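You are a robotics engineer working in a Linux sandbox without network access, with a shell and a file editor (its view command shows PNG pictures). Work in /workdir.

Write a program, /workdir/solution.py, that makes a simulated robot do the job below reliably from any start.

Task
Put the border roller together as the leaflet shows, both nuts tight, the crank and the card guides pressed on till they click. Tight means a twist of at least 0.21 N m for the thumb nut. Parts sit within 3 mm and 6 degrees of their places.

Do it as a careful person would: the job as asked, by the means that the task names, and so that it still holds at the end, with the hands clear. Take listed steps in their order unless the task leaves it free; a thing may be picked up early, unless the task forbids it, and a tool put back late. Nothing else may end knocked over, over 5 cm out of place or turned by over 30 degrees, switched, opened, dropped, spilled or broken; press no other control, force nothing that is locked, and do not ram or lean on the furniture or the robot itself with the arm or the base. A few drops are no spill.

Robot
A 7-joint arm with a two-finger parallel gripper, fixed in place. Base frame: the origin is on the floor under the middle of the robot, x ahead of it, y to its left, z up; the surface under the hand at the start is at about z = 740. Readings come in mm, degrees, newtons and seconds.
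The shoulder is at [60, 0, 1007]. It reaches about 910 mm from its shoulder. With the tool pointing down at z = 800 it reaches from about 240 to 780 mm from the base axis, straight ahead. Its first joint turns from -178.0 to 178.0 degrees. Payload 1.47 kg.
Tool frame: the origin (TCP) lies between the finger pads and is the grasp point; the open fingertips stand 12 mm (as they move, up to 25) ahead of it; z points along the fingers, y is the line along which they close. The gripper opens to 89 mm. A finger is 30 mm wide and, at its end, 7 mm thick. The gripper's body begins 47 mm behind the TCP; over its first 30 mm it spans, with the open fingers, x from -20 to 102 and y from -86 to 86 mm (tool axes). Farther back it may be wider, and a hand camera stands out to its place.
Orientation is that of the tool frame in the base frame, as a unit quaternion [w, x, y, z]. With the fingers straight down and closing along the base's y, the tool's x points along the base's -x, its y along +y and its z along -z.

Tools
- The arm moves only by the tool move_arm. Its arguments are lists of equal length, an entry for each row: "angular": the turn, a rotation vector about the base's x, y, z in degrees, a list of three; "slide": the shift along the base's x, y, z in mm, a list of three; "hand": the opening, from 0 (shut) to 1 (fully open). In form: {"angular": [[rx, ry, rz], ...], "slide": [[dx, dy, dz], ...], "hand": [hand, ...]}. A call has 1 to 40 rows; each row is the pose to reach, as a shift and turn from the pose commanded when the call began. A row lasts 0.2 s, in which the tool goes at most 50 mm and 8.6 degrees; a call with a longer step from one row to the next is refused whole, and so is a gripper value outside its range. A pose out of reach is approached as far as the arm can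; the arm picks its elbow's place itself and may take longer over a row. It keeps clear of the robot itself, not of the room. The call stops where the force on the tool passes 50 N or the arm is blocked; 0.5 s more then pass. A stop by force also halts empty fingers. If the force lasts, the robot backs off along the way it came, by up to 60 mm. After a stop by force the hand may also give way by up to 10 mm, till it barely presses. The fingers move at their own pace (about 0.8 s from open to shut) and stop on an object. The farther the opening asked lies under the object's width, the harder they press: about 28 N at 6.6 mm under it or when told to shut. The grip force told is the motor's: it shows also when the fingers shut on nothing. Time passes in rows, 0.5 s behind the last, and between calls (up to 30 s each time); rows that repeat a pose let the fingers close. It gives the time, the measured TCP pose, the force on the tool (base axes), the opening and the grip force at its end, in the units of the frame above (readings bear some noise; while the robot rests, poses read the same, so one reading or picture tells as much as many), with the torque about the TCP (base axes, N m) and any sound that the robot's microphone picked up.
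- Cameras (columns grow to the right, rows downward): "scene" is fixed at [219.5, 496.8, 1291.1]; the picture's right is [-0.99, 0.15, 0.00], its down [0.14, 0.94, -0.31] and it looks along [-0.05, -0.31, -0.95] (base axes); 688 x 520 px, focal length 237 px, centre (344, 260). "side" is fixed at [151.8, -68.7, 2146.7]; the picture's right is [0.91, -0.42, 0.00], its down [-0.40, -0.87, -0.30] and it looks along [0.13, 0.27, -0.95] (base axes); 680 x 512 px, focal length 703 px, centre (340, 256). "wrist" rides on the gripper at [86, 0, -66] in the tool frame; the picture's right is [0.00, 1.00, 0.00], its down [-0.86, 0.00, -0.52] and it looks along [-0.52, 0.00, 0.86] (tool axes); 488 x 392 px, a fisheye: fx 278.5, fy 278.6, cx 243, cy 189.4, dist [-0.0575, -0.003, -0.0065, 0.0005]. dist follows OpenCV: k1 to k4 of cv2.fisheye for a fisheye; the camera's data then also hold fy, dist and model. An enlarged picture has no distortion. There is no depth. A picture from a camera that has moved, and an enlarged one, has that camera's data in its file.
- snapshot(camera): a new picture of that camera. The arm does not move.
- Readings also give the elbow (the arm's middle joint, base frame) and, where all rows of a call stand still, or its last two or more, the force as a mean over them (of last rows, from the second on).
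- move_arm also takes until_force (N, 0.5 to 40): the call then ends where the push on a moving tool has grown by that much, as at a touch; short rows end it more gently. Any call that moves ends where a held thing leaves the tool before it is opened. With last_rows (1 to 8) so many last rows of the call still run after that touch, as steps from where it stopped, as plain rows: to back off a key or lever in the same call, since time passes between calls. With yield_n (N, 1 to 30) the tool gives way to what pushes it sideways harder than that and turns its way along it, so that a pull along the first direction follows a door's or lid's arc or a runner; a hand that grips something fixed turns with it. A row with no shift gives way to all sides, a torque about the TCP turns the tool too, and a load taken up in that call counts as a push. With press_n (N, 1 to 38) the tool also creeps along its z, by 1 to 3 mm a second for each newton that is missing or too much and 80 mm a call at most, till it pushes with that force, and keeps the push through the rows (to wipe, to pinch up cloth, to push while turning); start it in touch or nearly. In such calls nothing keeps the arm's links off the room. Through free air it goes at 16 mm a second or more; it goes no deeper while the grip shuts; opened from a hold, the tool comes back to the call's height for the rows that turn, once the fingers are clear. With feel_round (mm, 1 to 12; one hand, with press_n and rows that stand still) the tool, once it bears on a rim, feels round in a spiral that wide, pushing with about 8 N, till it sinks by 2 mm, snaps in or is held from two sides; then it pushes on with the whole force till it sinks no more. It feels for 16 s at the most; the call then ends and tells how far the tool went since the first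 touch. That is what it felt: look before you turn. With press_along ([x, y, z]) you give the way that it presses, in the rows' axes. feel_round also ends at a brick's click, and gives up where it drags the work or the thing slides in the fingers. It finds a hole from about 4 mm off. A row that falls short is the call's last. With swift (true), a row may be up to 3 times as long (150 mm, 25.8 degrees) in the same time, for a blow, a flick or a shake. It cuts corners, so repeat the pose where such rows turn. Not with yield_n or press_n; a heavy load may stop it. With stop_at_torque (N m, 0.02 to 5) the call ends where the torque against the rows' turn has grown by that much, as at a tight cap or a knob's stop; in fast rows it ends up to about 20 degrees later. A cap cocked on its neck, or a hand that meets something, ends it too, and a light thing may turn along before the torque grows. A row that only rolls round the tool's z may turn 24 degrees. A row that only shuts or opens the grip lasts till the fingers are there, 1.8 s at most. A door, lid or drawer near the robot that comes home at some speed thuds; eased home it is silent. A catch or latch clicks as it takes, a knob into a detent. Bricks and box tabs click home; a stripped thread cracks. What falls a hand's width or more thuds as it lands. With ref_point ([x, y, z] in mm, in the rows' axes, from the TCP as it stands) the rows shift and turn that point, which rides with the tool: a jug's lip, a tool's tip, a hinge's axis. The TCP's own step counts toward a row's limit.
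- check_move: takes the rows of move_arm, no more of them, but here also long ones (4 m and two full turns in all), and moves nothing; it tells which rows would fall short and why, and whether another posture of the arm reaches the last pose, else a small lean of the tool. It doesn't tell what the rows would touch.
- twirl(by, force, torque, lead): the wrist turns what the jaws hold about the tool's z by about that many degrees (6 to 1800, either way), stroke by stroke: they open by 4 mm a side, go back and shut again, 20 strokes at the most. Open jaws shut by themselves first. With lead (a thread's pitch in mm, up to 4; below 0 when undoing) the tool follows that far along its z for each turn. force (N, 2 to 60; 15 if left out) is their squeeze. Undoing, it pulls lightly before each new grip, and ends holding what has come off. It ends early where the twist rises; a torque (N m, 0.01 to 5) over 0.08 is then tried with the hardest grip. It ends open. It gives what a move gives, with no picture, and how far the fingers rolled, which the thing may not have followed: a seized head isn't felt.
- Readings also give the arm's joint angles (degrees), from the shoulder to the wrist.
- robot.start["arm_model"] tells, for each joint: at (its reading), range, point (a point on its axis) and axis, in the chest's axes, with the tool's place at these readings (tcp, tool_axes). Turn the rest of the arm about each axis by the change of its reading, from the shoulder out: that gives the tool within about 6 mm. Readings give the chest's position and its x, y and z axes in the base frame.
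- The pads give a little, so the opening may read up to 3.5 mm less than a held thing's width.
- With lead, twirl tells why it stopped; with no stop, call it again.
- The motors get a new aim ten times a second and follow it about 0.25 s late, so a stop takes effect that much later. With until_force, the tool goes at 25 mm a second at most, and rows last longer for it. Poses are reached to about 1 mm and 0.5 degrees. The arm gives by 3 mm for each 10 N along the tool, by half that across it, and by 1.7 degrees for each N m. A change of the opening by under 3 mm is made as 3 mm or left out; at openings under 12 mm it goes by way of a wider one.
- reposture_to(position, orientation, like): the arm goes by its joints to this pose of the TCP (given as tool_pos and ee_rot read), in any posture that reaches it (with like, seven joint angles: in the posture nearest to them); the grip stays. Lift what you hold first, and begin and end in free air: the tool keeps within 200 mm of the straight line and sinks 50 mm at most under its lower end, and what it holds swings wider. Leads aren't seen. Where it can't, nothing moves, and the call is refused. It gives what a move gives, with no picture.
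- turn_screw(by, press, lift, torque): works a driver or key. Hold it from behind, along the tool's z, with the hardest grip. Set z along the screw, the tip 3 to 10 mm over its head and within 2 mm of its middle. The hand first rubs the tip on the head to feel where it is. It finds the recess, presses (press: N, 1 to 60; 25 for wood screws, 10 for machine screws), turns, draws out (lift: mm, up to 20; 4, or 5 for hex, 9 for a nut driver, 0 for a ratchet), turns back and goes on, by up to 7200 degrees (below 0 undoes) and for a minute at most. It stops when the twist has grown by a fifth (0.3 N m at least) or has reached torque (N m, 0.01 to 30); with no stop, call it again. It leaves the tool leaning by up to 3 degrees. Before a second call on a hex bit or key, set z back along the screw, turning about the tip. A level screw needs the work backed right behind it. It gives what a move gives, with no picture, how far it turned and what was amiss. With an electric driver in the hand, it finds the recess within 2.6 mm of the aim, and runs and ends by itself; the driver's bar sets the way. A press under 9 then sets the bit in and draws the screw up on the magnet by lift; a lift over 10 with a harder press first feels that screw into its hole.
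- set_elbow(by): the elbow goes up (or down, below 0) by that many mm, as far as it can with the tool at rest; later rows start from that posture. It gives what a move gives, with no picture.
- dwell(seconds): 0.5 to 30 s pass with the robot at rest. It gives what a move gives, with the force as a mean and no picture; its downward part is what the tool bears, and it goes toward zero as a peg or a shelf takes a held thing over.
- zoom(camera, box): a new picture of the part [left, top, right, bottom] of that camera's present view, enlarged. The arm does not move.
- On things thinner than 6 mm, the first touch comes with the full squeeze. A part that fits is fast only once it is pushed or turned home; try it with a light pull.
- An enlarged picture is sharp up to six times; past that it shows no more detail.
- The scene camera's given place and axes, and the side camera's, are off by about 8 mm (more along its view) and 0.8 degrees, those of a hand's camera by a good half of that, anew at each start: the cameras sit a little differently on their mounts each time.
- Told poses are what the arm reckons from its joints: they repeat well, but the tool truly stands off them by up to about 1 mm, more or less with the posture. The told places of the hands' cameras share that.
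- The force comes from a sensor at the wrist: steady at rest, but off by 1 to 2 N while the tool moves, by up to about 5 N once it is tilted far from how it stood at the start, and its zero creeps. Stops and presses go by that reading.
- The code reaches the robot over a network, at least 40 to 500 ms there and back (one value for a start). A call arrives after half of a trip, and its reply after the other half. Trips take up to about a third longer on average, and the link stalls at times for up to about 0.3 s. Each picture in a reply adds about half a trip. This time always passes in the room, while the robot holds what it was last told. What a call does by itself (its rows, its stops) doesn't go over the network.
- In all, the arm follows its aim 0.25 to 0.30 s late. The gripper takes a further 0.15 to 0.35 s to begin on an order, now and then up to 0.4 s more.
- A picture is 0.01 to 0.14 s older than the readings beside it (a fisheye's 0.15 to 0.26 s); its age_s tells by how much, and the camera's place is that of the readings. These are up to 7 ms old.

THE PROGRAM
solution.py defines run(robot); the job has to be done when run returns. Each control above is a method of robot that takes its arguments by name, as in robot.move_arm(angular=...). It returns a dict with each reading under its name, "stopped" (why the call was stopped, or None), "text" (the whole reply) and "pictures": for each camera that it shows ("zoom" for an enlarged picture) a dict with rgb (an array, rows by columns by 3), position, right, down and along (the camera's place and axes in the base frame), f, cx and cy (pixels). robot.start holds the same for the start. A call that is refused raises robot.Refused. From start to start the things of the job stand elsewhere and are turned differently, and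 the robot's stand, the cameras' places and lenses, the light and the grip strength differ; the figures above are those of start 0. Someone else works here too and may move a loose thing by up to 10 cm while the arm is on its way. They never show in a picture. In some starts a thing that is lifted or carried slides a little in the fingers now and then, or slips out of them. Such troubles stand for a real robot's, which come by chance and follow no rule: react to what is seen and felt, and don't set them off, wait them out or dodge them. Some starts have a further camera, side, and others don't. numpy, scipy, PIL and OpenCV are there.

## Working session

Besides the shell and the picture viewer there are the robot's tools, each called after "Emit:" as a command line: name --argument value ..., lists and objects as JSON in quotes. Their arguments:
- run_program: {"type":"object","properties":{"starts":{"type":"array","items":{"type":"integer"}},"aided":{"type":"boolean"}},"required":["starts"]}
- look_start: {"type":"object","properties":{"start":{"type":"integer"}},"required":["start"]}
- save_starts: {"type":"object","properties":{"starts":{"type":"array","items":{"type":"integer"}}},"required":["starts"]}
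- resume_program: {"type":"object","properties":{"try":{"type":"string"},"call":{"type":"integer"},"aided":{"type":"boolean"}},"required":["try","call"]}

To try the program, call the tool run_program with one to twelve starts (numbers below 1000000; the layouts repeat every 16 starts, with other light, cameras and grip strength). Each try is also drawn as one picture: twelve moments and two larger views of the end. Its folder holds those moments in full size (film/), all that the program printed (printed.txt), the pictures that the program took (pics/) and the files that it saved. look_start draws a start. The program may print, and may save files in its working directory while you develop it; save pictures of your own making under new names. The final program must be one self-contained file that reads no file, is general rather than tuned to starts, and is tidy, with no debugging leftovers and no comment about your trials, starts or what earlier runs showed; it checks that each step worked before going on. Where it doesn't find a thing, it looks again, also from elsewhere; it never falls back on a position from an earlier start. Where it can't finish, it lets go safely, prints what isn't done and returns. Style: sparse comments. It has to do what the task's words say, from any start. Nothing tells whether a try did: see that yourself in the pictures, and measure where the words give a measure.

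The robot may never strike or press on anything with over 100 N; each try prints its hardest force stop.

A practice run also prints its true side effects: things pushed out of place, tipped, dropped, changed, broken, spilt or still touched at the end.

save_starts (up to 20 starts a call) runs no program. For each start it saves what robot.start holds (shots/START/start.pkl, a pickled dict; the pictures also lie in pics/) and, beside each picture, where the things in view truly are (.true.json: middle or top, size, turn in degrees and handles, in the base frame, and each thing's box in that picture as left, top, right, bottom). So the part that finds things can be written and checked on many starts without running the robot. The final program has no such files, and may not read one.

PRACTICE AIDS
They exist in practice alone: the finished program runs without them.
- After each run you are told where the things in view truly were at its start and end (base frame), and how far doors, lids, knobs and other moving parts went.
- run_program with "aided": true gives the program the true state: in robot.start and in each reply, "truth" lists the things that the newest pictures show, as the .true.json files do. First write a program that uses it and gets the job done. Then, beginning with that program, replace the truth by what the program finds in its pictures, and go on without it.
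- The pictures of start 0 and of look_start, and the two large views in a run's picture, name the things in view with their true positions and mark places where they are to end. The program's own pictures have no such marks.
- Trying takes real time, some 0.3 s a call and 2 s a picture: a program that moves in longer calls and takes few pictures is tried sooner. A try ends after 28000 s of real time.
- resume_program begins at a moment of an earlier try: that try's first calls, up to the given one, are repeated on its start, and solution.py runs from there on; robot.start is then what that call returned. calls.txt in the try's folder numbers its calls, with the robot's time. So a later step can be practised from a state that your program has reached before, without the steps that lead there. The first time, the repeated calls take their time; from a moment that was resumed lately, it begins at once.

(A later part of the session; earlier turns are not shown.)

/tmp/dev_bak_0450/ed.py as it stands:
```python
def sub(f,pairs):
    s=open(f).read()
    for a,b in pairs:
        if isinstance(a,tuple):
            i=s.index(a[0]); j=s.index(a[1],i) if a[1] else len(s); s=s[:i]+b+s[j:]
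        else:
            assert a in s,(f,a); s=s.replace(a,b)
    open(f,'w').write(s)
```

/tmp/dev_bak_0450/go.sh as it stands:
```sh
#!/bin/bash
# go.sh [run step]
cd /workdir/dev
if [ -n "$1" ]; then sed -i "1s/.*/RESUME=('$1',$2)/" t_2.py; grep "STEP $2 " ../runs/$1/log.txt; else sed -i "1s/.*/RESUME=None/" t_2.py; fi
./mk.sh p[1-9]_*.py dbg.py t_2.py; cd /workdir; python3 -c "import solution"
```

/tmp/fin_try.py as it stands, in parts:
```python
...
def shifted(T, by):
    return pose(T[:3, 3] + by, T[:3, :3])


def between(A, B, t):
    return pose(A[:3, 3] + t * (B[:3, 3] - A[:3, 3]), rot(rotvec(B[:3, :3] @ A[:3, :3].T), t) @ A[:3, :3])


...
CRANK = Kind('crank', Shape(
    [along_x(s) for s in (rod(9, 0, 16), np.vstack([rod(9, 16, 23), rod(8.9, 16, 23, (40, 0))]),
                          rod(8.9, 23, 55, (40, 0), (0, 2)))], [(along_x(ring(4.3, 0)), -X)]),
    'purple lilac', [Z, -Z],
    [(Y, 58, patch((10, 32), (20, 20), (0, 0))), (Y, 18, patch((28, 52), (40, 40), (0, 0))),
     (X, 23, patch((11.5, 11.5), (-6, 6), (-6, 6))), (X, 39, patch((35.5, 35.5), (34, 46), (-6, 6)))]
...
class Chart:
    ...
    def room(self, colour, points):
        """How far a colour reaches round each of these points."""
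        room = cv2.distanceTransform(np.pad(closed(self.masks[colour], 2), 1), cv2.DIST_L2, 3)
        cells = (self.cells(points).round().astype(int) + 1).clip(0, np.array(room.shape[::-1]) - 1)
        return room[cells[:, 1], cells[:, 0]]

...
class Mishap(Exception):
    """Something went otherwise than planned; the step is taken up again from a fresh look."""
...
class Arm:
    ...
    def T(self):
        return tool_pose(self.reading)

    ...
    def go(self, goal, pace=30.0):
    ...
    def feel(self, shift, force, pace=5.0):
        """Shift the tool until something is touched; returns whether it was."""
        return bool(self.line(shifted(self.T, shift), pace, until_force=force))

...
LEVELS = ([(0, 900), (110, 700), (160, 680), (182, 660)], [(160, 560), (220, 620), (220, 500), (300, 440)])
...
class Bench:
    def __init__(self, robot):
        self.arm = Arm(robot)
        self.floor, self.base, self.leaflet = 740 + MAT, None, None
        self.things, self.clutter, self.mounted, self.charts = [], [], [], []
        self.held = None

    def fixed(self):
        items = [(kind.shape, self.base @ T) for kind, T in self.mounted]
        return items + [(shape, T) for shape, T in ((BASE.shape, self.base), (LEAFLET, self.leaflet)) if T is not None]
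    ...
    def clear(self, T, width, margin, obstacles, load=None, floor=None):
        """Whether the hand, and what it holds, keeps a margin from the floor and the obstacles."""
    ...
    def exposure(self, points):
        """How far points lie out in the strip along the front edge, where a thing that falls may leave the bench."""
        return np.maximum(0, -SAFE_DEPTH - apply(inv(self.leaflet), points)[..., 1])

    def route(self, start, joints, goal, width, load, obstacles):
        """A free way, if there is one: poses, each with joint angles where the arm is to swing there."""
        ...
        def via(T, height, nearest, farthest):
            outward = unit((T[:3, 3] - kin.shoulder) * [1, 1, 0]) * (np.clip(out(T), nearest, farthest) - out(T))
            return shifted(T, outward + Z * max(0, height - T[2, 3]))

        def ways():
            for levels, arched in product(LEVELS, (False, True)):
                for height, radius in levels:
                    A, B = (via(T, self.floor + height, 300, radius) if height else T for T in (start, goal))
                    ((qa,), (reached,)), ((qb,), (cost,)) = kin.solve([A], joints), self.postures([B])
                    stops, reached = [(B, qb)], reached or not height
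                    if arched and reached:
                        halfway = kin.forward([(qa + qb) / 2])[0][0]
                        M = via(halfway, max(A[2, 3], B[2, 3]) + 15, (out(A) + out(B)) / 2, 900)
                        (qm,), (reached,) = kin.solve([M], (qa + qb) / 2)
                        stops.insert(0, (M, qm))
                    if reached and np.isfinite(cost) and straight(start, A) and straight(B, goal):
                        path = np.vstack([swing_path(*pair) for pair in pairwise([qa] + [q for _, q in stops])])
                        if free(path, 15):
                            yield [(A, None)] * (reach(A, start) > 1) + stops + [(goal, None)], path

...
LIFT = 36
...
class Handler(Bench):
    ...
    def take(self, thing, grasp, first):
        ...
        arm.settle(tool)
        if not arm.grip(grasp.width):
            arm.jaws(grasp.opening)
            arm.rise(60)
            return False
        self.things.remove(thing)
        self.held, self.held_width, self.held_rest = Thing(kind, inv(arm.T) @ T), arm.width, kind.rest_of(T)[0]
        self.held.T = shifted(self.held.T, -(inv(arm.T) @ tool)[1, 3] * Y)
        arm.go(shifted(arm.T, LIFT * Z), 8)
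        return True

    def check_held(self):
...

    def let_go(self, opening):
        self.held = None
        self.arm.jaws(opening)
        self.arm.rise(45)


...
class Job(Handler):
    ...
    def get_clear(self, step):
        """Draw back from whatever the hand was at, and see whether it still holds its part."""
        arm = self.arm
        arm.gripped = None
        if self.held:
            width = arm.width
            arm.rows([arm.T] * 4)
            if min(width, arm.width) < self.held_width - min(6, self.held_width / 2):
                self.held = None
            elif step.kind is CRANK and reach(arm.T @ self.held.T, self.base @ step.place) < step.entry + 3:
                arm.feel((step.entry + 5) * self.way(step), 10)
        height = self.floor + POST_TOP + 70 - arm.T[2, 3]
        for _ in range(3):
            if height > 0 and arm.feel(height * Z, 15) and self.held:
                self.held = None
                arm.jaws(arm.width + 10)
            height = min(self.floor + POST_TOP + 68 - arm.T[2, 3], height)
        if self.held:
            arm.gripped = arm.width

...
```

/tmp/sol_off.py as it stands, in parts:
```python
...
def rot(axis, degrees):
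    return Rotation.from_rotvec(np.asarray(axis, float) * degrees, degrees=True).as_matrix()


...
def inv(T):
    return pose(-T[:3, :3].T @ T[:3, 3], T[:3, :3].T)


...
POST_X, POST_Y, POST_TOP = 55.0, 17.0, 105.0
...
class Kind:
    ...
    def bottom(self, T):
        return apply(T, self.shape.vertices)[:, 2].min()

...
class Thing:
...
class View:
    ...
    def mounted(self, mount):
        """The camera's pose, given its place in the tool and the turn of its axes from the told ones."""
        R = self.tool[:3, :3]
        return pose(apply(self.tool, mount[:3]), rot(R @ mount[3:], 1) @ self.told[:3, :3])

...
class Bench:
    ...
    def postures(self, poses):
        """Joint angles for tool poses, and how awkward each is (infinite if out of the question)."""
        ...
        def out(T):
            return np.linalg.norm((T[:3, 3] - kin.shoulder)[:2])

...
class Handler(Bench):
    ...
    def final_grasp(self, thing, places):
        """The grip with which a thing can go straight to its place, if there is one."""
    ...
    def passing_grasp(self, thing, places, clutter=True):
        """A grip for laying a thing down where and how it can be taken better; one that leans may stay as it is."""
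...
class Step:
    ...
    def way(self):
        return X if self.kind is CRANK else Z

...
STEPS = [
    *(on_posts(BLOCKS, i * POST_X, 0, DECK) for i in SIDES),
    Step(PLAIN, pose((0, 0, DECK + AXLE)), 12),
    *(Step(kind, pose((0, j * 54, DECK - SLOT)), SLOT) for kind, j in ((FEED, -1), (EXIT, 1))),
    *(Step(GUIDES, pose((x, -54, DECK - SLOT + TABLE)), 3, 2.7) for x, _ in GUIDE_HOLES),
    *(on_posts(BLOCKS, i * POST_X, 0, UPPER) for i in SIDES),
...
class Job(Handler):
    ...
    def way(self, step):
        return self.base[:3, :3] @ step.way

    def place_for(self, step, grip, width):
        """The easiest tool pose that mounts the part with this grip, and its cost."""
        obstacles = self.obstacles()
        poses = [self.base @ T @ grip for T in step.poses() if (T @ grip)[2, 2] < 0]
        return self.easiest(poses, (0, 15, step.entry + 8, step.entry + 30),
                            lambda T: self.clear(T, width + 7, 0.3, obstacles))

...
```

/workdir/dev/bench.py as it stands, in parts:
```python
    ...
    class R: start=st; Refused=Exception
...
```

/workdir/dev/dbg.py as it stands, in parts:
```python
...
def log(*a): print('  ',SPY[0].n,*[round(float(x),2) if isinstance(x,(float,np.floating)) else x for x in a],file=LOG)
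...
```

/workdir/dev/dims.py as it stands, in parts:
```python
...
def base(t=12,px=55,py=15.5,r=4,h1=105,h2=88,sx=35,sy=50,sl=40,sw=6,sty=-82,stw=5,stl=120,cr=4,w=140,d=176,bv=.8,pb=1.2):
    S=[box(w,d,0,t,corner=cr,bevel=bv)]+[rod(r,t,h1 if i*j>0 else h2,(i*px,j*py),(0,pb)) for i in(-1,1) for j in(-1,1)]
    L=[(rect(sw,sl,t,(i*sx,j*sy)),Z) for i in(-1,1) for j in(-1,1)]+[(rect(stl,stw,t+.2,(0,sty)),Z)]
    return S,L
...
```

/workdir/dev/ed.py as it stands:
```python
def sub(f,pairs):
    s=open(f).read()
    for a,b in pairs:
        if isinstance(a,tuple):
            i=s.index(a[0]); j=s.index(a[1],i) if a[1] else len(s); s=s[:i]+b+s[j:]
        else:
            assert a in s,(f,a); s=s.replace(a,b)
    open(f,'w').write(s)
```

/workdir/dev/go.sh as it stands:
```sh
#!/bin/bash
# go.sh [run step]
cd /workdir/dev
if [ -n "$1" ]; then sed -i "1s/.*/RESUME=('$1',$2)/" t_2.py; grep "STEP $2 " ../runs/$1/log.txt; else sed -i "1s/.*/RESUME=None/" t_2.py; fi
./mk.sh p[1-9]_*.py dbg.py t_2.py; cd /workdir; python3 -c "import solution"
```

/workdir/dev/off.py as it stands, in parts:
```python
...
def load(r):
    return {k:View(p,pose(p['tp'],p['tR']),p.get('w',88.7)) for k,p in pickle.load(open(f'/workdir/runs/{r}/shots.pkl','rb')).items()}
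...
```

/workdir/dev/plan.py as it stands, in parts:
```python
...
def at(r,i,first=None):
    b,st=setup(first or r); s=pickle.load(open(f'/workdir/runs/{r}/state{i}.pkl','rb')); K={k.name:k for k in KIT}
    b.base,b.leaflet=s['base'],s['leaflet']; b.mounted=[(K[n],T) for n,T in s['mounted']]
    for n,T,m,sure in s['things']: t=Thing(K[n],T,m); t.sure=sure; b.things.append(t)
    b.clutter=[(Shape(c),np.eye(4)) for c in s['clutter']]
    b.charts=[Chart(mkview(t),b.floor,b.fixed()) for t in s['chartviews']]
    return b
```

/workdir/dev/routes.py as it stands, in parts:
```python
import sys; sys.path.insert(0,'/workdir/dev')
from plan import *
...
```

View /tmp/m.png

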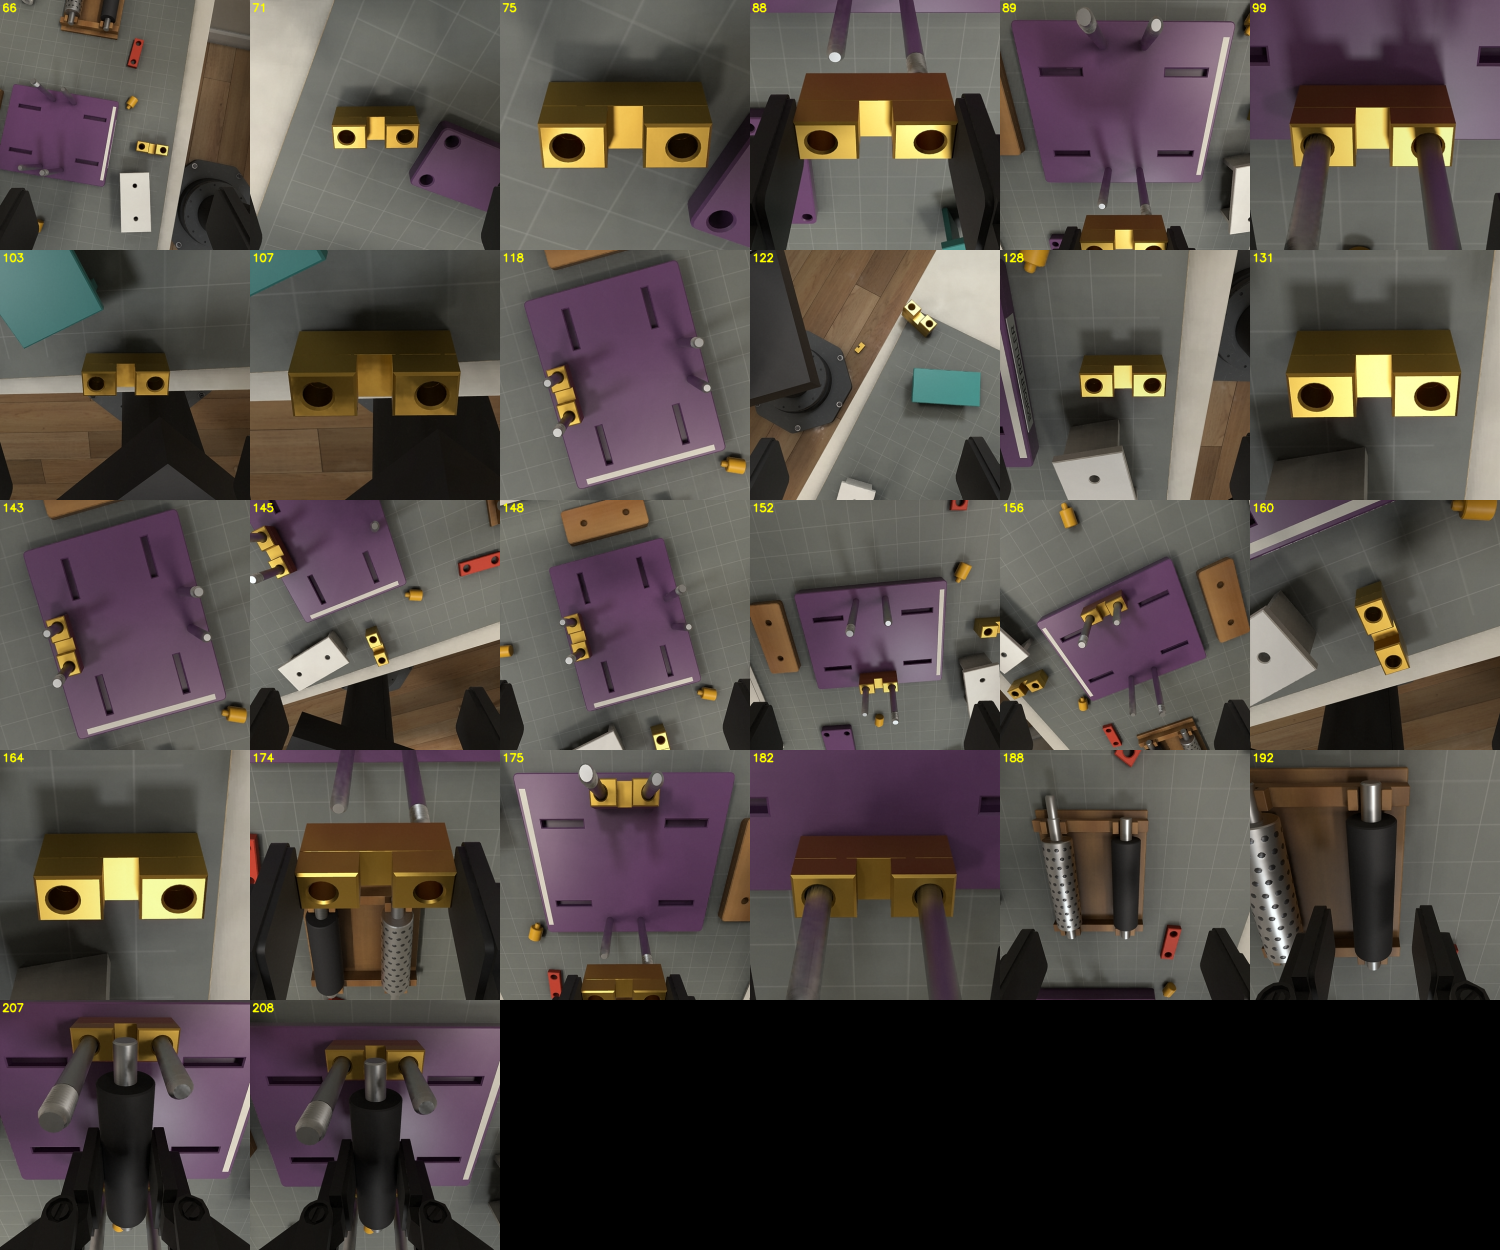

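```bash
cd /workdir; cat > solution.py <<'E'
import numpy as np
def run(robot):
    r = robot.start
    print('start', r['time'], r['tool_pos'], r['width'], r['grip_force'])
    n = 5
    rows = [[0, 0, 36 * min(i / n, 1)] for i in range(1, n + 3)]
    r = robot.move_arm(slide=rows, angular=[[0, 0, 0]] * len(rows), hand=[0] * len(rows))
    print(r['text'][:600])
    for _ in range(4):
        robot.snapshot(camera='wrist')
        r = robot.dwell(seconds=0.5)
        print(r['time'], r['tool_pos'], r['width'], r.get('heard'))
E
grep -c . runs/041_start184/calls.txt; sed -n 84,94p runs/041_start184/calls.txt
```

```text
479
84 153.8 s zoom
85 155.6 s move_arm
86 156.9 s move_arm
87 156.9 s zoom
88 159.1 s move_arm
89 161.2 s move_arm
90 162.6 s move_arm
91 164.0 s move_arm
92 168.8 s move_arm
93 170.7 s move_arm
94 172.4 s reposture_to
```

Emit:
resume_program --try "041_start184" --call 89

```text
start 184: the program ran to its end; ended at 167 s after 9 calls; force stops 0; side effects: none; picture: runs/042_start184/film.png
truly, at the start (base frame, mm): roller base middle [506.0, 274.0, 798.0], turned -43.0 degrees; bearing block middle [404.0, 160.0, 759.0], turned -43.0 degrees; bearing block middle [122.0, 393.0, 759.0], turned -61.0 degrees; bearing block middle [326.0, 564.0, 759.0], turned 72.0 degrees; bearing block middle [206.0, 305.0, 759.0], turned 44.0 degrees; pressure pad middle [555.0, 90.0, 750.0], turned 41.0 degrees; pressure pad middle [742.0, -25.0, 750.0], turned -167.0 degrees; plain roller middle [657.0, 70.0, 766.0], turned 47.0 degrees; dotted roller middle [705.0, 108.0, 766.0], turned 47.0 degrees; feed table middle [352.0, 228.0, 766.0], turned -32.0 degrees; exit table middle [227.0, 393.0, 766.0], turned 70.0 degrees;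 top bridge middle [397.0, 486.0, 752.0], turned -43.0 degrees; card guide middle [486.0, 145.0, 753.0], turned 110.0 degrees; card guide middle [399.0, 383.0, 753.0], turned 126.0 degrees; thumb nut middle [674.0, -93.0, 755.0], turned 72.0 degrees; thumb nut middle [823.0, 141.0, 755.0], turned 106.0 degrees
truly, at the end (base frame, mm): roller base middle [506.0, 274.0, 798.0], turned -43.0 degrees; bearing block middle [404.0, 160.0, 759.0], turned -43.0 degrees; bearing block middle [122.0, 393.0, 759.0], turned -61.0 degrees; bearing block middle [467.0, 311.0, 777.0], turned -43.0 degrees; bearing block middle [207.0, 305.0, 759.0], turned 43.0 degrees; pressure pad middle [555.0, 89.0, 750.0], turned 41.0 degrees; pressure pad middle [742.0, -25.0, 750.0], turned -167.0 degrees; plain roller middle [657.0, 70.0, 766.0], turned 47.0 degrees; dotted roller middle [705.0, 108.0, 766.0], turned 47.0 degrees; feed table middle [352.0, 228.0, 766.0], turned -32.0 degrees; exit table middle [227.0, 393.0, 766.0], turned 70.0 degrees; top bridge middle [397.0, 486.0, 752.0], turned -43.0 degrees; card guide middle [487.0, 146.0, 753.0], turned 22.0 degrees; card guide middle [400.0, 384.0, 753.0], turned 38.0 degrees; thumb nut middle [674.0, -93.0, 755.0], turned 72.0 degrees; thumb nut middle [823.0, 141.0, 755.0], turned 106.0 degrees
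start 161.2 [205.0, 303.4, 786.0] 50.0 25.6
time: 162.6
tool_pos: [204.6, 303.3, 817.8]
ee_rot: [-0.001, 0.928, 0.371, 0.0]
contact_force: [-0.1, -0.3, 0.7]
moment: [0.01, -0.02, 0.02]
width: 39.6
grip_force: 0.0
joint angles: [63.1, -9.5, 1.4, 155.3, 0.6, 34.1, 20.4]
elbow: [60.1, 4.0, 1304.8]
joints allow a turn about the tool's z of: [160.0, -200.0]
chest position: [0.2, 0.0, 1006.9]
chest axes: [[1.0, 0.0, 0.0], [0.0, 1.0, 0.0], [0.0, 0.0, 1.0]]
stopped in row 5: the held thing left the tool; the commanded pose is now the measured one
163.7 [204.5, 303.3, 817.5] 0.0 None
164.9 [204.5, 303.3, 817.6] 0.0 None
166.1 [204.5, 303.3, 817.6] 0.0 None
167.2 [204.5, 303.3, 817.6] 0.0 None
```

```bash
cd /workdir; cat > solution.py <<'E'
def run(robot):
    r = robot.start
    print('start', r['time'], r['tool_pos'], r['width'], r['text'][-300:])
    robot.snapshot(camera='wrist')
    robot.snapshot(camera='scene')
E
```

```text
(no output)
```

Emit:
resume_program --try "041_start184" --call 93

```text
start 184: the program ran to its end; ended at 171 s after 2 calls; force stops 0; side effects: none; picture: runs/043_start184/film.png
truly, at the start (base frame, mm): roller base middle [506.0, 274.0, 798.0], turned -43.0 degrees; bearing block middle [404.0, 160.0, 759.0], turned -43.0 degrees; bearing block middle [122.0, 393.0, 759.0], turned -61.0 degrees; bearing block middle [326.0, 564.0, 759.0], turned 72.0 degrees; bearing block middle [206.0, 305.0, 759.0], turned 44.0 degrees; pressure pad middle [555.0, 90.0, 750.0], turned 41.0 degrees; pressure pad middle [742.0, -25.0, 750.0], turned -167.0 degrees; plain roller middle [657.0, 70.0, 766.0], turned 47.0 degrees; dotted roller middle [705.0, 108.0, 766.0], turned 47.0 degrees; feed table middle [352.0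, 228.0, 766.0], turned -32.0 degrees; exit table middle [227.0, 393.0, 766.0], turned 70.0 degrees; top bridge middle [397.0, 486.0, 752.0], turned -43.0 degrees; card guide middle [486.0, 145.0, 753.0], turned 110.0 degrees; card guide middle [399.0, 383.0, 753.0], turned 126.0 degrees; thumb nut middle [674.0, -93.0, 755.0], turned 72.0 degrees; thumb nut middle [823.0, 141.0, 755.0], turned 106.0 degrees
truly, at the end (base frame, mm): roller base middle [506.0, 274.0, 798.0], turned -43.0 degrees; bearing block middle [404.0, 160.0, 759.0], turned -43.0 degrees; bearing block middle [122.0, 393.0, 759.0], turned -61.0 degrees; bearing block middle [467.0, 311.0, 777.0], turned -43.0 degrees; bearing block middle [206.0, 304.0, 759.0], turned 40.0 degrees; pressure pad middle [555.0, 89.0, 750.0], turned 41.0 degrees; pressure pad middle [742.0, -25.0, 750.0], turned -167.0 degrees; plain roller middle [657.0, 70.0, 766.0], turned 47.0 degrees; dotted roller middle [705.0, 108.0, 766.0], turned 47.0 degrees; feed table middle [352.0, 228.0, 766.0], turned -32.0 degrees; exit table middle [227.0, 393.0, 766.0], turned 70.0 degrees; top bridge middle [397.0, 486.0, 752.0], turned -43.0 degrees; card guide middle [487.0, 146.0, 753.0], turned 22.0 degrees; card guide middle [400.0, 384.0, 753.0], turned 38.0 degrees; thumb nut middle [674.0, -93.0, 755.0], turned 72.0 degrees; thumb nut middle [823.0, 141.0, 755.0], turned 106.0 degrees
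start 171.0 [204.9, 302.9, 924.5] 88.8 01, -0.03, 0.01]
width: 88.8
grip_force: 0.1
joint angles: [64.1, -23.3, 0.2, 146.9, 0.2, 56.5, 20.6]
elbow: [30.0, -61.1, 1297.0]
joints allow a turn about the tool's z of: [180.0, -250.0]
chest position: [0.2, 0.0, 1006.9]
chest axes: [[1.0, 0.0, 0.0], [0.0, 1.0, 0.0], [0.0, 0.0, 1.0]]
heard: thud
```

Emit:
resume_program --try "041_start184" --call 92

```text
start 184: the program ran to its end; ended at 170 s after 2 calls; force stops 0; side effects: press bearing4 is still touched; picture: runs/044_start184/film.png
truly, at the start (base frame, mm): roller base middle [506.0, 274.0, 798.0], turned -43.0 degrees; bearing block middle [404.0, 160.0, 759.0], turned -43.0 degrees; bearing block middle [122.0, 393.0, 759.0], turned -61.0 degrees; bearing block middle [326.0, 564.0, 759.0], turned 72.0 degrees; bearing block middle [206.0, 305.0, 759.0], turned 44.0 degrees; pressure pad middle [555.0, 90.0, 750.0], turned 41.0 degrees; pressure pad middle [742.0, -25.0, 750.0], turned -167.0 degrees; plain roller middle [657.0, 70.0, 766.0], turned 47.0 degrees; dotted roller middle [705.0, 108.0, 766.0], turned 47.0 degrees; feed table middle [352.0, 228.0, 766.0], turned -32.0 degrees; exit table middle [227.0, 393.0, 766.0], turned 70.0 degrees; top bridge middle [397.0, 486.0, 752.0], turned -43.0 degrees; card guide middle [486.0, 145.0, 753.0], turned 110.0 degrees; card guide middle [399.0, 383.0, 753.0], turned 126.0 degrees; thumb nut middle [674.0, -93.0, 755.0], turned 72.0 degrees; thumb nut middle [823.0, 141.0, 755.0], turned 106.0 degrees
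truly, at the end (base frame, mm): roller base middle [506.0, 274.0, 798.0], turned -43.0 degrees; bearing block middle [404.0, 160.0, 759.0], turned -43.0 degrees; bearing block middle [122.0, 393.0, 759.0], turned -61.0 degrees; bearing block middle [467.0, 311.0, 777.0], turned -43.0 degrees; bearing block middle [206.0, 304.0, 898.0], turned 44.0 degrees; pressure pad middle [555.0, 89.0, 750.0], turned 41.0 degrees; pressure pad middle [742.0, -25.0, 750.0], turned -167.0 degrees; plain roller middle [657.0, 70.0, 766.0], turned 47.0 degrees; dotted roller middle [705.0, 108.0, 766.0], turned 47.0 degrees; feed table middle [352.0, 228.0, 766.0], turned -32.0 degrees; exit table middle [227.0, 393.0, 766.0], turned 70.0 degrees; top bridge middle [397.0, 486.0, 752.0], turned -43.0 degrees; card guide middle [487.0, 146.0, 753.0], turned 22.0 degrees; card guide middle [400.0, 384.0, 753.0], turned 38.0 degrees; thumb nut middle [674.0, -93.0, 755.0], turned 72.0 degrees; thumb nut middle [823.0, 141.0, 755.0], turned 106.0 degrees
start 169.4 [204.9, 302.8, 924.5] 50.0 oment: [-0.03, -0.02, 0.01]
width: 50.0
grip_force: 25.3
joint angles: [64.2, -23.3, 0.2, 146.9, 0.2, 56.5, 20.6]
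elbow: [30.0, -61.0, 1296.9]
joints allow a turn about the tool's z of: [180.0, -250.0]
chest position: [0.2, 0.0, 1006.9]
chest axes: [[1.0, 0.0, 0.0], [0.0, 1.0, 0.0], [0.0, 0.0, 1.0]]
```

```bash
cd /workdir/runs; ls 043_start184 043_start184/pics; cat 043_start184/calls.txt | tail; grep -h -B3 -A6 "slipped" 040_start1{63,66,70,73}/log.txt | cut -c1-200
```

```text
043_start184:
calls.txt
film
film.png
pics
printed.txt
solution.py

043_start184/pics:
117_wrist.json
117_wrist.png
118_scene.json
118_scene.png
86 156.9 s move_arm
87 156.9 s zoom
88 159.1 s move_arm
89 161.2 s move_arm
90 163.2 s move_arm
91 164.6 s move_arm
92 169.4 s move_arm
93 171.0 s move_arm
94 171.1 s snapshot
95 171.2 s snapshot
   143 take 0 0.98 [-0.19 -0.36 -0.55 -0.16  0.01  0.08] [268.87 477.17 766.6 ]
   145 gripped 44.1 [ 0.05 -0.08 -0.01 -0.25 -0.15 -0.26]
   148 STOP reposture_to the held thing left the tool; the commanded pose is now the measured one [359.3, 341.4, 927.6] 29.7
   148 MISHAP the part slipped out of the fingers ['mount', 'bring', 'travel', 'swing_to', 'call']
   149 STOP move_arm stopped in row 1: the held thing left the tool; the commanded pose is now the measured one [359.2, 341.4, 927.6] 0.0
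   153 base 0.73 [ 0.01 -0.49  0.01 -0.01 -0.   -0.33]
   164 on base 0.74 [341.91 325.54 784.22] (2, 1.2833802232402054)
   167 examine feed table [0.56] (2, 9.755087814360155e-05) [341.82 325.13 784.25]
   173 take 0 0.81 [ 1.06 -0.53  0.62 -0.97  0.1  -0.01] [341.56 326.37 784.13]
   176 gripped 40.5 [ 0.15 -0.66 -0.14 -0.36 -0.09 -0.07]
--
   479 take 0 0.98 [-0.03 -0.02  0.    0.    0.    1.2 ] [ 306.77 -297.94  755.28]
   481 gripped 29.6 [-0.32 -0.38  0.41 -0.    0.11  0.11]
   484 STOP reposture_to the held thing left the tool; the commanded pose is now the measured one [371.6, -248.7, 906.2] 0.0
   484 MISHAP the part slipped out of the fingers ['mount', 'bring', 'travel', 'swing_to', 'call']
   489 base 0.73 [ 0.18  0.65  0.    0.   -0.   -0.03]
   504 on base 0.81 [ 320.55 -190.57  757.82] (1, 43.921595317538674)
   507 examine thumb nut [0.91] (1, 44.404820701353394) [ 320.26 -190.83  758.12]
   512 take 0 0.67 [-0.03  0.08 -0.08  0.1  -0.02 -0.23] [ 320.21 -190.79  758.04]
   517 gripped 29.6 [-0.81  0.09 -0.05 -0.15  0.19  0.01]
   523 held [-0.39  0.43 -0.13  0.   -0.03  0.02] 0.94 0.96 [-0.27  0.44 -0.42  0.02 -1.38  0.05]
--
   591 gripped 29.0 [-0.12  0.21  0.22 -0.19 -0.27  0.18]
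   594 STOP reposture_to the held thing left the tool; the commanded pose is now the measured one [512.7, 336.5, 905.4] 0.0
   594 HEARD thud
   594 MISHAP the part slipped out of the fingers ['mount', 'bring', 'travel', 'swing_to', 'call']
   600 base 0.79 [-0.24  0.26  0.02  0.   -0.   -0.01]
   639 examine thumb nut [0.37, 0.93] (1, 44.32853951733049) [530.26 308.76 756.74]
   644 take 0 0.85 [ 0.57 -0.45  0.68 -0.21 -0.69  0.25] [530.68 308.62 757.55]
   652 gripped 29.7 [ 0.34 -0.59 -0.2  -0.19  0.05  0.13]
   659 held [-0.2  -0.23  0.08 -0.   -0.06 -0.02] 0.94 0.91 [-0.41 -0.22  0.1  -0.01 -1.96 -0.03]
   661 laid -0.17
--
   673 take 0 0.88 [-0.06 -0.09  0.    0.    0.    0.18] [491.22 257.13 754.38]
   678 gripped 30.1 [-0.56  0.57 -0.09 -0.04  0.25  0.14]
   679 STOP move_arm stopped in row 6: the held thing left the tool; the commanded pose is now the measured one [491.4, 256.6, 813.8] 0.0
   679 MISHAP the part slipped out of the fingers ['mount', 'fetch', 'take', 'go', 'line', 'rows', 'call']
   685 base 0.78 [ 0.24 -0.17  0.04  0.   -0.   -0.03]
   698 on base 0.77 [492.24 257.3  755.24] (0, 1.225121137440748)
   702 examine thumb nut [0.89, 0.87] (0, 3.0076592789757522e-05) [491.97 257.73 754.37]
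   705 take 0 0.91 [-0.06 -0.19  0.    0.    0.    1.95] [491.89 257.55 754.38]
   713 gripped 30.1 [ 0.36 -0.47  0.41  0.1  -0.05 -0.12]
   719 held [-0.01  0.13 -0.31 -0.   -0.22 -0.  ] 0.89 0.86 [ 0.47  0.11 -0.82 -0.04 -0.62  0.01]
--
   356 take 0 0.59 [ 0.29  1.81 -0.81  4.85 -6.51 -0.92] [335.06 274.01 757.57]
   360 gripped 16.0 [ 0.35  0.15  0.23  0.01 -0.04  0.11]
   363 STOP reposture_to the held thing left the tool; the commanded pose is now the measured one [491.0, 159.9, 801.6] 0.0
   363 MISHAP the part slipped out of the fingers ['mount', 'fetch', 'lay_down', 'travel', 'swing_to', 'call']
   369 base 0.69 [-0.34  0.69  0.02 -0.    0.01 -0.04]
   375 examine bearing block [0.78, 0.78] (1, 5.449457344198308e-05) [506.28 177.01 754.12]
   379 take 0 0.96 [ 0.   -0.58 -0.3   0.19  0.   -0.  ] [505.99 177.63 754.13]
   383 gripped 50.1 [ 0.38 -0.09 -0.01 -0.21  0.07 -0.01]
   389 held [-0.16  0.09  0.15  0.    0.42  0.02] 0.94 0.93 [-0.11  0.08  0.1   0.02  0.68  0.05]
   391 laid 0.47
```

```bash
cd /workdir/runs; python3 - <<'E'
import glob,re
n=0
for f in sorted(glob.glob('0[234]*/log.txt')):
    L=open(f).read().split('\n')
    for i,l in enumerate(L):
        if 'MISHAP the part slipped' in l:
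            n+=1; c=int(l.split()[0]); out=[]
            for m in L[max(0,i-3):i+6]:
                s=m.split()
                if s and s[0].isdigit() and abs(int(s[0])-c)<6:
                    if 'HEARD' in m: out.append(f'{int(s[0])-c:+d}:{s[2]}')
                    if 'STOP' in m: out.append(f'{int(s[0])-c:+d}:w{s[-1]}/z{s[-2][:-1]}')
            step=[x for x in L[:i] if x.startswith('STEP')][-1].split()[2:-2]
            print(f.split('/')[0][:3]+'_'+f.split('/')[0][9:],step[-1],' '.join(out),end=' | ')
print(n)
E
cat ../dev/dbg.py | head -50
```

```text
020_13 bridge +0:w10.9/z882.9 | 021_12 block +0:w0.0/z856.2 | 021_15 table +0:w29.6/z953.6 +0:thud | 022_14 block +0:w24.4/z967.1 +0:thud | 024_15 table +0:w32.8/z905.7 +0:thud | 025_18 guide +0:w0.0/z818.0 | 025_18 bridge +0:w33.7/z807.6 | 025_31 block +0:w23.6/z852.5 | 026_22 block +0:w30.9/z968.6 +0:thud | 026_23 table +0:w32.8/z895.1 | 026_24 nut +0:w0.0/z885.4 | 026_36 block +0:w24.5/z934.0 | 026_36 crank +0:w44.0/z819.1 | 029_100 block +0:w38.0/z964.6 +0:thud | 029_100 block +0:w24.4/z964.8 +0:thud | 029_100 pad +0:w26.8/z905.8 +0:thud | 029_100 pad +0:w14.0/z905.2 | 029_100 crank +0:w46.0/z809.1 | 029_105 block +0:w25.7/z971.7 +0:thud | 029_105 pad +0:w24.5/z908.2 +0:thud | 029_106 block +0:w39.6/z966.7 +0:thud | 029_107 crank +0:w38.8/z806.7 | 029_107 crank +0:w44.8/z908.0 +0:thud | 029_99 nut +0:w0.0/z815.1 | 029_99 nut +0:w0.0/z911.6 +0:thud | 032_108 table +0:w32.8/z966.0 +0:thud | 032_113 guide +0:w0.0/z807.8 | 032_113 nut +0:w0.0/z809.8 | 032_114 block +0:w7.5/z866.9 +3:w0.0/z899.1 | 032_114 guide +0:w0.0/z892.9 +0:thud | 032_117 table +0:w20.1/z912.3 | 032_117 table +0:w0.0/z870.6 | 032_117 nut +0:w0.0/z906.0 +0:thud | 033_120 guide +0:w0.0/z812.9 | 033_120 block +0:w20.7/z971.7 +0:thud | 033_123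 block +0:w17.3/z966.3 +0:thud | 033_130 table +0:w32.6/z837.6 | 034_126 block +0:w31.6/z967.1 +0:thud | 034_126 block +0:w16.8/z967.7 +0:thud | 034_132 block +0:w19.6/z934.1 | 034_132 guide +0:thud +1:w0.0/z913.0 | 034_132 bridge +0:w16.8/z912.3 +0:thud | 034_132 crank +0:w40.0/z908.1 +0:thud | 034_139 block +0:w12.8/z913.2 | 034_139 pad +0:w33.2/z953.5 +0:thud | 034_139 pad +0:w8.4/z891.8 | 036_143 block +0:w37.6/z966.6 | 039_157 block +0:w39.5/z928.8 +0:thud | 039_159 pad +0:w10.9/z890.4 | 039_159 bridge +0:w34.3/z808.2 | 040_163 table +0:w29.7/z927.6 +1:w0.0/z927.6 | 040_166 nut +0:w0.0/z906.2 | 040_170 nut +0:w0.0/z905.4 +0:thud | 040_170 nut +0:w0.0/z813.8 | 040_173 block +0:w0.0/z801.6 | 55
import pickle,time as _t,traceback,os
np.set_printoptions(suppress=True,linewidth=170,precision=2)
class Spy:
    def __init__(s,robot): s.r=robot; s.start=robot.start; s.Refused=robot.Refused; s.n=0; s.truth=robot.start.get('truth',[]); s.pics=0
    def __getattr__(s,name):
        f=getattr(s.r,name)
        def g(**a):
            s.n+=1
            if s.n==1400: raise RuntimeError('too long')
            try: r=f(**a)
            except s.Refused as e:
                log('REFUSED',name,str(e)[:200]); raise
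            if r.get('truth'): s.truth=r['truth']
            if r.get('stopped') and 'as much as was asked' not in r['stopped'] and name!='twirl' and 'feel_round' not in a: log('STOP',name,r['stopped'][:160],r['tool_pos'],r['width'])
            if r.get('heard') and r['heard']!='snap': log('HEARD',r['heard'])
            return r
        return g
VIEWS=[]
_view=Arm.view
def view(self,box=None):
    v=_view(self,box); VIEWS.append((self.robot.n,cv2.imencode('.png',v.rgb)[1],v.f,v.c,v.dist,v.frame,v.told,v.tool,self.width)); v.n=self.robot.n; return v
Arm.view=view
def dump(extra=None): pickle.dump((VIEWS,extra),open('views.pkl','wb'))
SPY=[None]
LOG=open('log.txt','w',buffering=1)
def log(*a): print('  ',SPY[0].n,*[round(float(x),2) if isinstance(x,(float,np.floating)) else x for x in a],file=LOG)
def truth(name,near):
    c=[x for x in SPY[0].truth if x['name']==name]
    return min(c,key=lambda x:np.linalg.norm(np.array(x['centre'])-near)) if c else None
def save_state(j,i):
    pickle.dump(dict(mount=j.arm.mount,camera=j.arm.camera,floor=j.floor,base=j.base,leaflet=j.leaflet,things=[(t.kind.name,t.T,t.merit,t.sure) for t in j.things],clutter=[c.solids for c,_ in j.clutter],mounted=[(k.name,T) for k,T in j.mounted],charts=[(c.view.n) for c in j.charts],call=SPY[0].n),open(f'state{i}.pkl','wb'))
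NOTES=[]
def note(kind,views,T,tag): NOTES.append((kind.name,[v.n for v in views],T,tag))
def dump(extra=None): pickle.dump((VIEWS,extra),open('views.pkl','wb')); pickle.dump(NOTES,open('notes.pkl','wb'))
def load_state(j,path):
    s=pickle.load(open(path,'rb')); K={k.name:k for k in KIT}
    j.arm.mount,j.arm.camera,j.floor,j.base,j.leaflet=[s[k] for k in ('mount','camera','floor','base','leaflet')]
    j.things=[]
    for n,T,m,sure in s['things']: t=Thing(K[n],T,m); t.sure=sure; j.things.append(t)
    j.clutter=[(Shape(c),np.eye(4)) for c in s['clutter']]; j.mounted=[(K[n],T) for n,T in s['mounted']]
    for n,rgb,f,c,dist,frame,told,tool,w in s['chartviews']:
        v=View(dict(rgb=rgb if rgb.ndim==3 else cv2.imdecode(rgb,1),f=f[0],fy=f[1],cx=c[0],cy=c[1],position=told[:3,3],right=told[:3,0],down=told[:3,1],along=told[:3,2]),tool,w)
        v.c,v.dist,v.frame,v.n=c,dist,frame,n; j.charts.append(Chart(v,j.floor,j.fixed())); VIEWS.append((v.n,rgb,f,c,dist,frame,told,tool,w))
    j.arm.opening=s['opening']; SPY[0].n=s['call']
def save_state(j,i):
    ns=[c.view.n for c in j.charts]
    pickle.dump(dict(mount=j.arm.mount,camera=j.arm.camera,floor=j.floor,base=j.base,leaflet=j.leaflet,things=[(t.kind.name,t.T,t.merit,t.sure) for t in j.things],clutter=[c.solids for c,_ in j.clutter],mounted=[(k.name,T) for k,T in j.mounted],chartviews=[v for v in VIEWS if v[0] in ns],opening=j.arm.opening,call=SPY[0].n),open(f'state{i}.pkl','wb'))
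def said(r):
    skip=('time','tool_pos','ee_rot','contact_force','moment','width','grip_force','joint','elbow','chest','mean force','truth','pictures')
    return ' | '.join(l[:260] for l in r['text'].split('\n') if l and not l.startswith(skip))+' '+str({k:v for k,v in r.items() if not k.startswith(skip+('text','stopped'))})[:200]
```

```bash
cd /workdir/dev; export OMP_NUM_THREADS=1; cp -r /workdir/dev /tmp/dev_bak_0740; cat > /tmp/e2.py <<'E'
import sys; sys.path.insert(0,'/workdir/dev')
from ed import sub
sub('p6_bench.py', [
("""            for levels, arched in product(LEVELS, (False, True)):
                for height, radius in levels:
                    A, B = (via(T, self.floor + height, 300, radius) if height else T for T in (start, goal))
""","""            inward = 0 if load is None else min(self.exposure((start @ load.T)[:3, 3]), 80)
            for levels, arched in product(LEVELS, (False, True)):
                for (height, radius), by in product(levels, (inward, 0) if inward > 15 else (0,)):
                    A, B = shifted(start, by * self.leaflet[:3, 1]) if by else start, goal
                    A, B = (via(T, self.floor + height, 300, radius) if height else T for T in (A, B))
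"""),
("stops, reached = [(B, qb)], reached or not height","stops, reached = [(B, qb)], reached or not (height or by)"),
])
sub('p7_hand.py', [
("""        arm.go(shifted(arm.T, LIFT * Z), 8)
        return True
""","""        self.lift(grasp)
        return True

    def lift(self, grasp):
        \"\"\"Raise the part just gripped, and draw it in from the bench's front edge where there is room.\"\"\"
        arm, held, obstacles = self.arm, self.held, self.obstacles()
        free, up = shifted(arm.T, 8 * Z), shifted(arm.T, LIFT * Z)
        inward = min(self.exposure((arm.T @ held.T)[:3, 3]) - 60, 60)
        for by in (inward, inward / 2) if inward > 20 else ():
            goal = shifted(up, by * self.leaflet[:3, 1])
            path = [between(free, goal, i / 5) for i in range(6)]
            onward = shifted(goal, 110 * Z) if grasp.to is None else shifted(grasp.to, 45 * Z)
            if all(self.clear(T, arm.width, 5, obstacles, held) for T in path) and self.route(
                    goal, arm.joints, onward, arm.width, held, obstacles):
                if arm.rows(path + [goal] * 2):
                    raise Mishap('the arm was stopped')
                return
        arm.go(up, 8)
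"""),
("""    def let_go(self, opening):
""","""    def set_down(self):
        \"\"\"Lower whatever is between the fingers until it touches, and let go.\"\"\"
        self.arm.gripped = None
        self.arm.feel(min(0, self.floor + 10 - self.arm.T[2, 3]) * Z, 3)
        self.let_go(self.arm.width + 10)

    def let_go(self, opening):
"""),
])
sub('p8_job.py', [
("""                self.held = None
            elif step.kind is CRANK""","""                self.held = None
                if arm.width > 4:
                    self.set_down()
            elif step.kind is CRANK"""),
("""                arm.gripped = None
                arm.feel(-250 * Z, 3)
                self.let_go(arm.width + 10)
""","""                self.set_down()
"""),
])
E
python3 /tmp/e2.py; python3 fin.py /tmp/fin_try.py; cat routes.py; cat > /tmp/r8.py <<'E'
import sys; sys.path.insert(0,'/workdir/dev')
from plan import *
for r in sorted(glob.glob('/workdir/runs/040_*')):
    r=r.split('/')[-1]; b=at(r,0)
    print(r,'base',round(float(b.exposure(b.base[:3,3]))),sorted(((round(float(b.exposure(t.middle))),t.kind.name[:4]) for t in b.things if t.sure and b.exposure(t.middle)>50),reverse=True))
E
python3 /tmp/r8.py
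```

```text
attrs never read set()
unused def run
undefined set()
unused global _
2250 lines; longest 120
import sys; sys.path.insert(0,'/workdir/dev')
from plan import *
def desc(b,start,goal,width):
    q0=b.postures([start])[0][0]
    R=b.route(start,q0,goal,width,b.held,b.obstacles())
    if R is None: return 'NOWAY',0,0
    path=[start]; q=q0
    for T,j in R:
        if j is None: path.append(T); q=b.arm.kin.solve([T],q)[0][0]
        else: path+=list(b.arm.kin.forward(np.linspace(q,j,15))[0]); q=j
    mids=np.array([b.held.kind.middle(T@b.held.T) for T in path]); loc=apply(inv(b.leaflet),mids)
    out=loc[:,1].min()-min(loc[0,1],loc[-1,1])
    return ('a' if sum(j is not None for _,j in R)>1 else '')+'%d'%(loc[:,2].max()),loc[:,1].min(),out
def walk(b,th,step):
    kind=th.kind; places=[b.place_for(step,*g)[1] for g in kind.grips]; out=[]
    for _ in range(6):
        g=b.final_grasp(th,places) or b.passing_grasp(th,places)
        if g is None: return out+['X']
        b.things.remove(th); b.held=Thing(kind,inv(g.tool)@th.T)
        if g.to is None:
            tool,_=b.place_for(step,inv(b.held.T),g.width)
            if tool is None: goal=None
            else:
                hover=shifted(tool,(step.entry+8)*b.way(step)); goal=shifted(hover,max(0,b.floor+POST_TOP+8-kind.bottom(hover@b.held.T))*Z)
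        else: goal=shifted(g.to,45*Z)
        d,y,o=desc(b,shifted(g.tool,36*Z),goal,g.width) if goal is not None else ('BAD',0,0)
        b.held=None; b.things.append(th)
        s=d+('(y%d,%d)'%(y,o) if y<-340 and o<-10 else '')
        if g.to is None: return out+[s]
        th.T=g.to@inv(g.tool)@th.T; k=kind
        if k.topple and not out: T=(th.T if k is GUIDES else k.rest_of(th.T)[1]); th.T=k.lying(swing(T[:3,:3]@k.rests[0][2],Z)@T[:3,:3],[*th.middle[:2],b.floor])
        out.append(s+'@%d'%apply(inv(b.leaflet),th.middle)[1])
    return out+['L']
def one(a):
    r,seed,mode=a; cv2.setNumThreads(1); out=r[4:]+':'; rng=np.random.default_rng(seed)
    b=at(r,0)
    for step in STEPS:
        kind=step.kind; c=[t for t in b.things if t.kind is kind and t.sure]
        if c:
            th=max(c,key=lambda t:t.merit)
            if mode=='r' and len(kind.rests)>1:
                b.things.remove(th); rest=rng.integers(1,len(kind.rests))
                while True:
                    th.T=kind.lying(rot(Z,rng.uniform(0,360))@kind.rests[rest],apply(b.leaflet,[rng.uniform(-320,320),rng.uniform(-350,-30),0]))
                    if not touching(apply(th.T,kind.shape.skin),b.obstacles(),6): break
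                b.things.append(th)
            if mode!='r' or len(kind.rests)>1: out+=' '+kind.name[:2]+'='+','.join(walk(b,th,step))
            b.things.remove(th)
        b.mounted.append((kind,step.place))
    return out
if __name__=='__main__':
    with Pool(2) as p:
        for o in p.imap(one,[(r,i,sys.argv[1]) for i,r in enumerate(sys.argv[2:])]): print(o,flush=True)
040_start160 base 0 [(118, 'thum'), (93, 'bear'), (77, 'pres'), (58, 'thum'), (57, 'card')]
040_start163 base 0 [(103, 'pres'), (89, 'pres'), (85, 'bear')]
040_start166 base 0 [(91, 'bear'), (61, 'thum')]
040_start167 base 0 [(114, 'thum'), (76, 'bear'), (62, 'bear')]
040_start168 base 0 [(119, 'bear'), (108, 'bear'), (84, 'thum'), (84, 'bear'), (70, 'feed')]
040_start169 base 0 [(116, 'bear'), (95, 'pres'), (94, 'bear'), (84, 'feed'), (53, 'bear')]
040_start170 base 0 [(101, 'bear'), (70, 'pres'), (63, 'bear'), (61, 'bear')]
040_start171 base 0 [(107, 'thum'), (51, 'bear')]
040_start172 base 0 [(118, 'card'), (113, 'pres'), (107, 'bear'), (65, 'bear')]
040_start173 base 0 [(125, 'bear'), (106, 'feed'), (88, 'thum'), (59, 'bear'), (59, 'bear')]
040_start174 base 0 [(109, 'thum'), (104, 'card'), (103, 'bear'), (79, 'bear'), (67, 'exit')]
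040_start175 base 2 [(105, 'pres'), (76, 'bear')]
```

```bash
cd /workdir/dev; export OMP_NUM_THREADS=1; cat > /tmp/r9.py <<'E'
import sys; sys.path.insert(0,'/workdir/dev')
from plan import *
def one(r):
    cv2.setNumThreads(1); b=at(r,0); out=r[4:]+':'
    for step in STEPS:
        kind=step.kind; c=[t for t in b.things if t.kind is kind and t.sure]
        if c:
            th=max(c,key=lambda t:t.merit); e=b.exposure(th.middle)
            if e>40:
                places=[b.place_for(step,*g)[1] for g in kind.grips]
                g=b.final_grasp(th,places) or b.passing_grasp(th,places)
                if g is not None:
                    b.things.remove(th); b.held=Thing(kind,inv(g.tool)@th.T)
                    def put(T):
                        x,y,z,w=Rotation.from_matrix(T[:3,:3]).as_quat()
                        b.arm.reading={'tool_pos':T[:3,3],'ee_rot':[w,x,y,z],'width':g.width,'joint angles':b.postures([T])[0][0]}
                    put(g.tool); b.arm.rows=lambda P,**k:put(P[-1]); b.arm.go=lambda T,*a:put(T)
                    t=time.time(); b.lift(g); t1=time.time()-t
                    e1=b.exposure((b.arm.T@b.held.T)[:3,3])
                    if g.to is None:
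                        tool,_=b.place_for(step,inv(b.held.T),g.width)
                        hover=shifted(tool,(step.entry+8)*b.way(step)); goal=shifted(hover,max(0,b.floor+POST_TOP+8-kind.bottom(hover@b.held.T))*Z)
                    else: goal=shifted(g.to,45*Z)
                    t=time.time(); R=b.route(b.arm.T,b.arm.joints,goal,g.width,b.held,b.obstacles())
                    out+=f' {kind.name[:3]} {e:.0f}>{e1:.0f}>'+('NOWAY' if R is None else '%.0f'%b.exposure((R[0][0]@b.held.T)[:3,3]))+f'({t1:.1f},{time.time()-t:.1f}s)'
                    b.held=None; b.things.append(th)
            b.things.remove(th)
        b.mounted.append((kind,step.place))
    return out
if __name__=='__main__':
    with Pool(2) as p:
        for o in p.imap(one,[d.split('/')[-1] for d in sorted(glob.glob('/workdir/runs/040_*'))]): print(o,flush=True)
E
python3 /tmp/r9.py
```

```text
start160: bea 93>60>0(0.4,0.9s) car 57>57>0(0.0,0.3s) bea 48>48>0(0.0,1.3s) pre 77>77>0(0.0,0.7s) thu 58>58>0(0.0,0.8s) thu 118>60>0(0.2,0.7s)
start163: bea 85>60>0(0.4,0.2s) pre 89>60>0(0.5,0.3s) pre 103>60>0(0.1,0.8s)
start166: bea 91>60>0(0.2,1.3s) thu 61>61>0(0.0,0.7s)
start167: bea 62>62>0(0.0,1.0s) bea 76>76>0(0.0,1.3s) thu 42>42>0(0.0,0.9s) thu 114>60>0(0.1,0.8s)
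start168: bea 119>118>38(0.1,1.1s) fee 70>70>0(0.0,0.2s) bea 84>60>0(0.2,0.7s) bea 108>60>0(0.2,1.6s) thu 84>60>0(0.1,1.2s)
start169: bea 116>88>8(0.4,1.0s) bea 94>60>0(0.2,0.9s) fee 84>60>0(0.2,0.1s) bea 53>53>0(0.0,1.1s) pre 95>60>0(0.2,0.5s)
start170: bea 101>60>0(0.2,0.1s) bea 63>63>0(0.0,1.0s) bea 61>61>0(0.0,0.8s) pre 70>70>0(0.0,0.5s) pre 44>44>0(0.0,0.4s)
start171: bea 51>51>0(0.0,1.2s) thu 107>60>0(0.1,0.6s)
start172: bea 107>60>0(0.2,1.1s) car 118>123>43(0.1,0.3s) bea 65>65>0(0.0,0.9s) pre 113>60>0(0.2,0.8s)
start173: bea 125>65>0(0.2,1.4s) fee 106>60>32(0.7,0.7s) bea 59>59>0(0.0,0.8s) bea 59>51>0(0.1,0.2s) thu 88>60>0(0.1,0.7s)
start174: exi 67>67>0(0.0,0.2s) car 104>60>60(0.5,0.5s) bea 103>60>0(0.1,1.2s) bea 79>79>0(0.0,1.2s) thu 109>109>29(0.0,0.3s)
start175: bea 76>70>0(0.0,0.1s) pre 105>60>0(0.1,0.6s)
```

```bash
cd /workdir/dev; export OMP_NUM_THREADS=1; cat > /tmp/e3.py <<'E'
import sys; sys.path.insert(0,'/workdir/dev')
from ed import sub
sub('p7_hand.py', [
("""        for by in (inward, inward / 2) if inward > 20 else ():
            goal = shifted(up, by * self.leaflet[:3, 1])
""","""        for by, aside in product((inward, inward / 2) if inward > 20 else (), (0, 45, -45)):
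            goal = shifted(up, rot(Z, aside) @ self.leaflet[:3, 1] * by)
"""),
])
E
python3 /tmp/e3.py; python3 /tmp/r9.py | grep -E "168|169|172|174"; ./go.sh
```

```text
start168: bea 119>77>0(0.3,1.2s) fee 70>70>0(0.0,0.2s) bea 84>60>0(0.3,0.8s) bea 108>60>0(0.2,1.7s) thu 84>60>0(0.1,1.2s)
start169: bea 116>77>0(0.2,1.0s) bea 94>60>0(0.2,0.9s) fee 84>60>0(0.2,0.1s) bea 53>53>0(0.0,1.1s) pre 95>60>0(0.2,0.5s)
start172: bea 107>60>0(0.3,1.2s) car 118>123>43(0.2,0.4s) bea 65>65>0(0.0,1.0s) pre 113>60>0(0.2,0.9s)
start174: exi 67>67>0(0.0,0.2s) car 104>60>60(0.6,0.5s) bea 103>60>0(0.1,1.3s) bea 79>79>0(0.0,1.2s) thu 109>109>29(0.1,0.4s)
```

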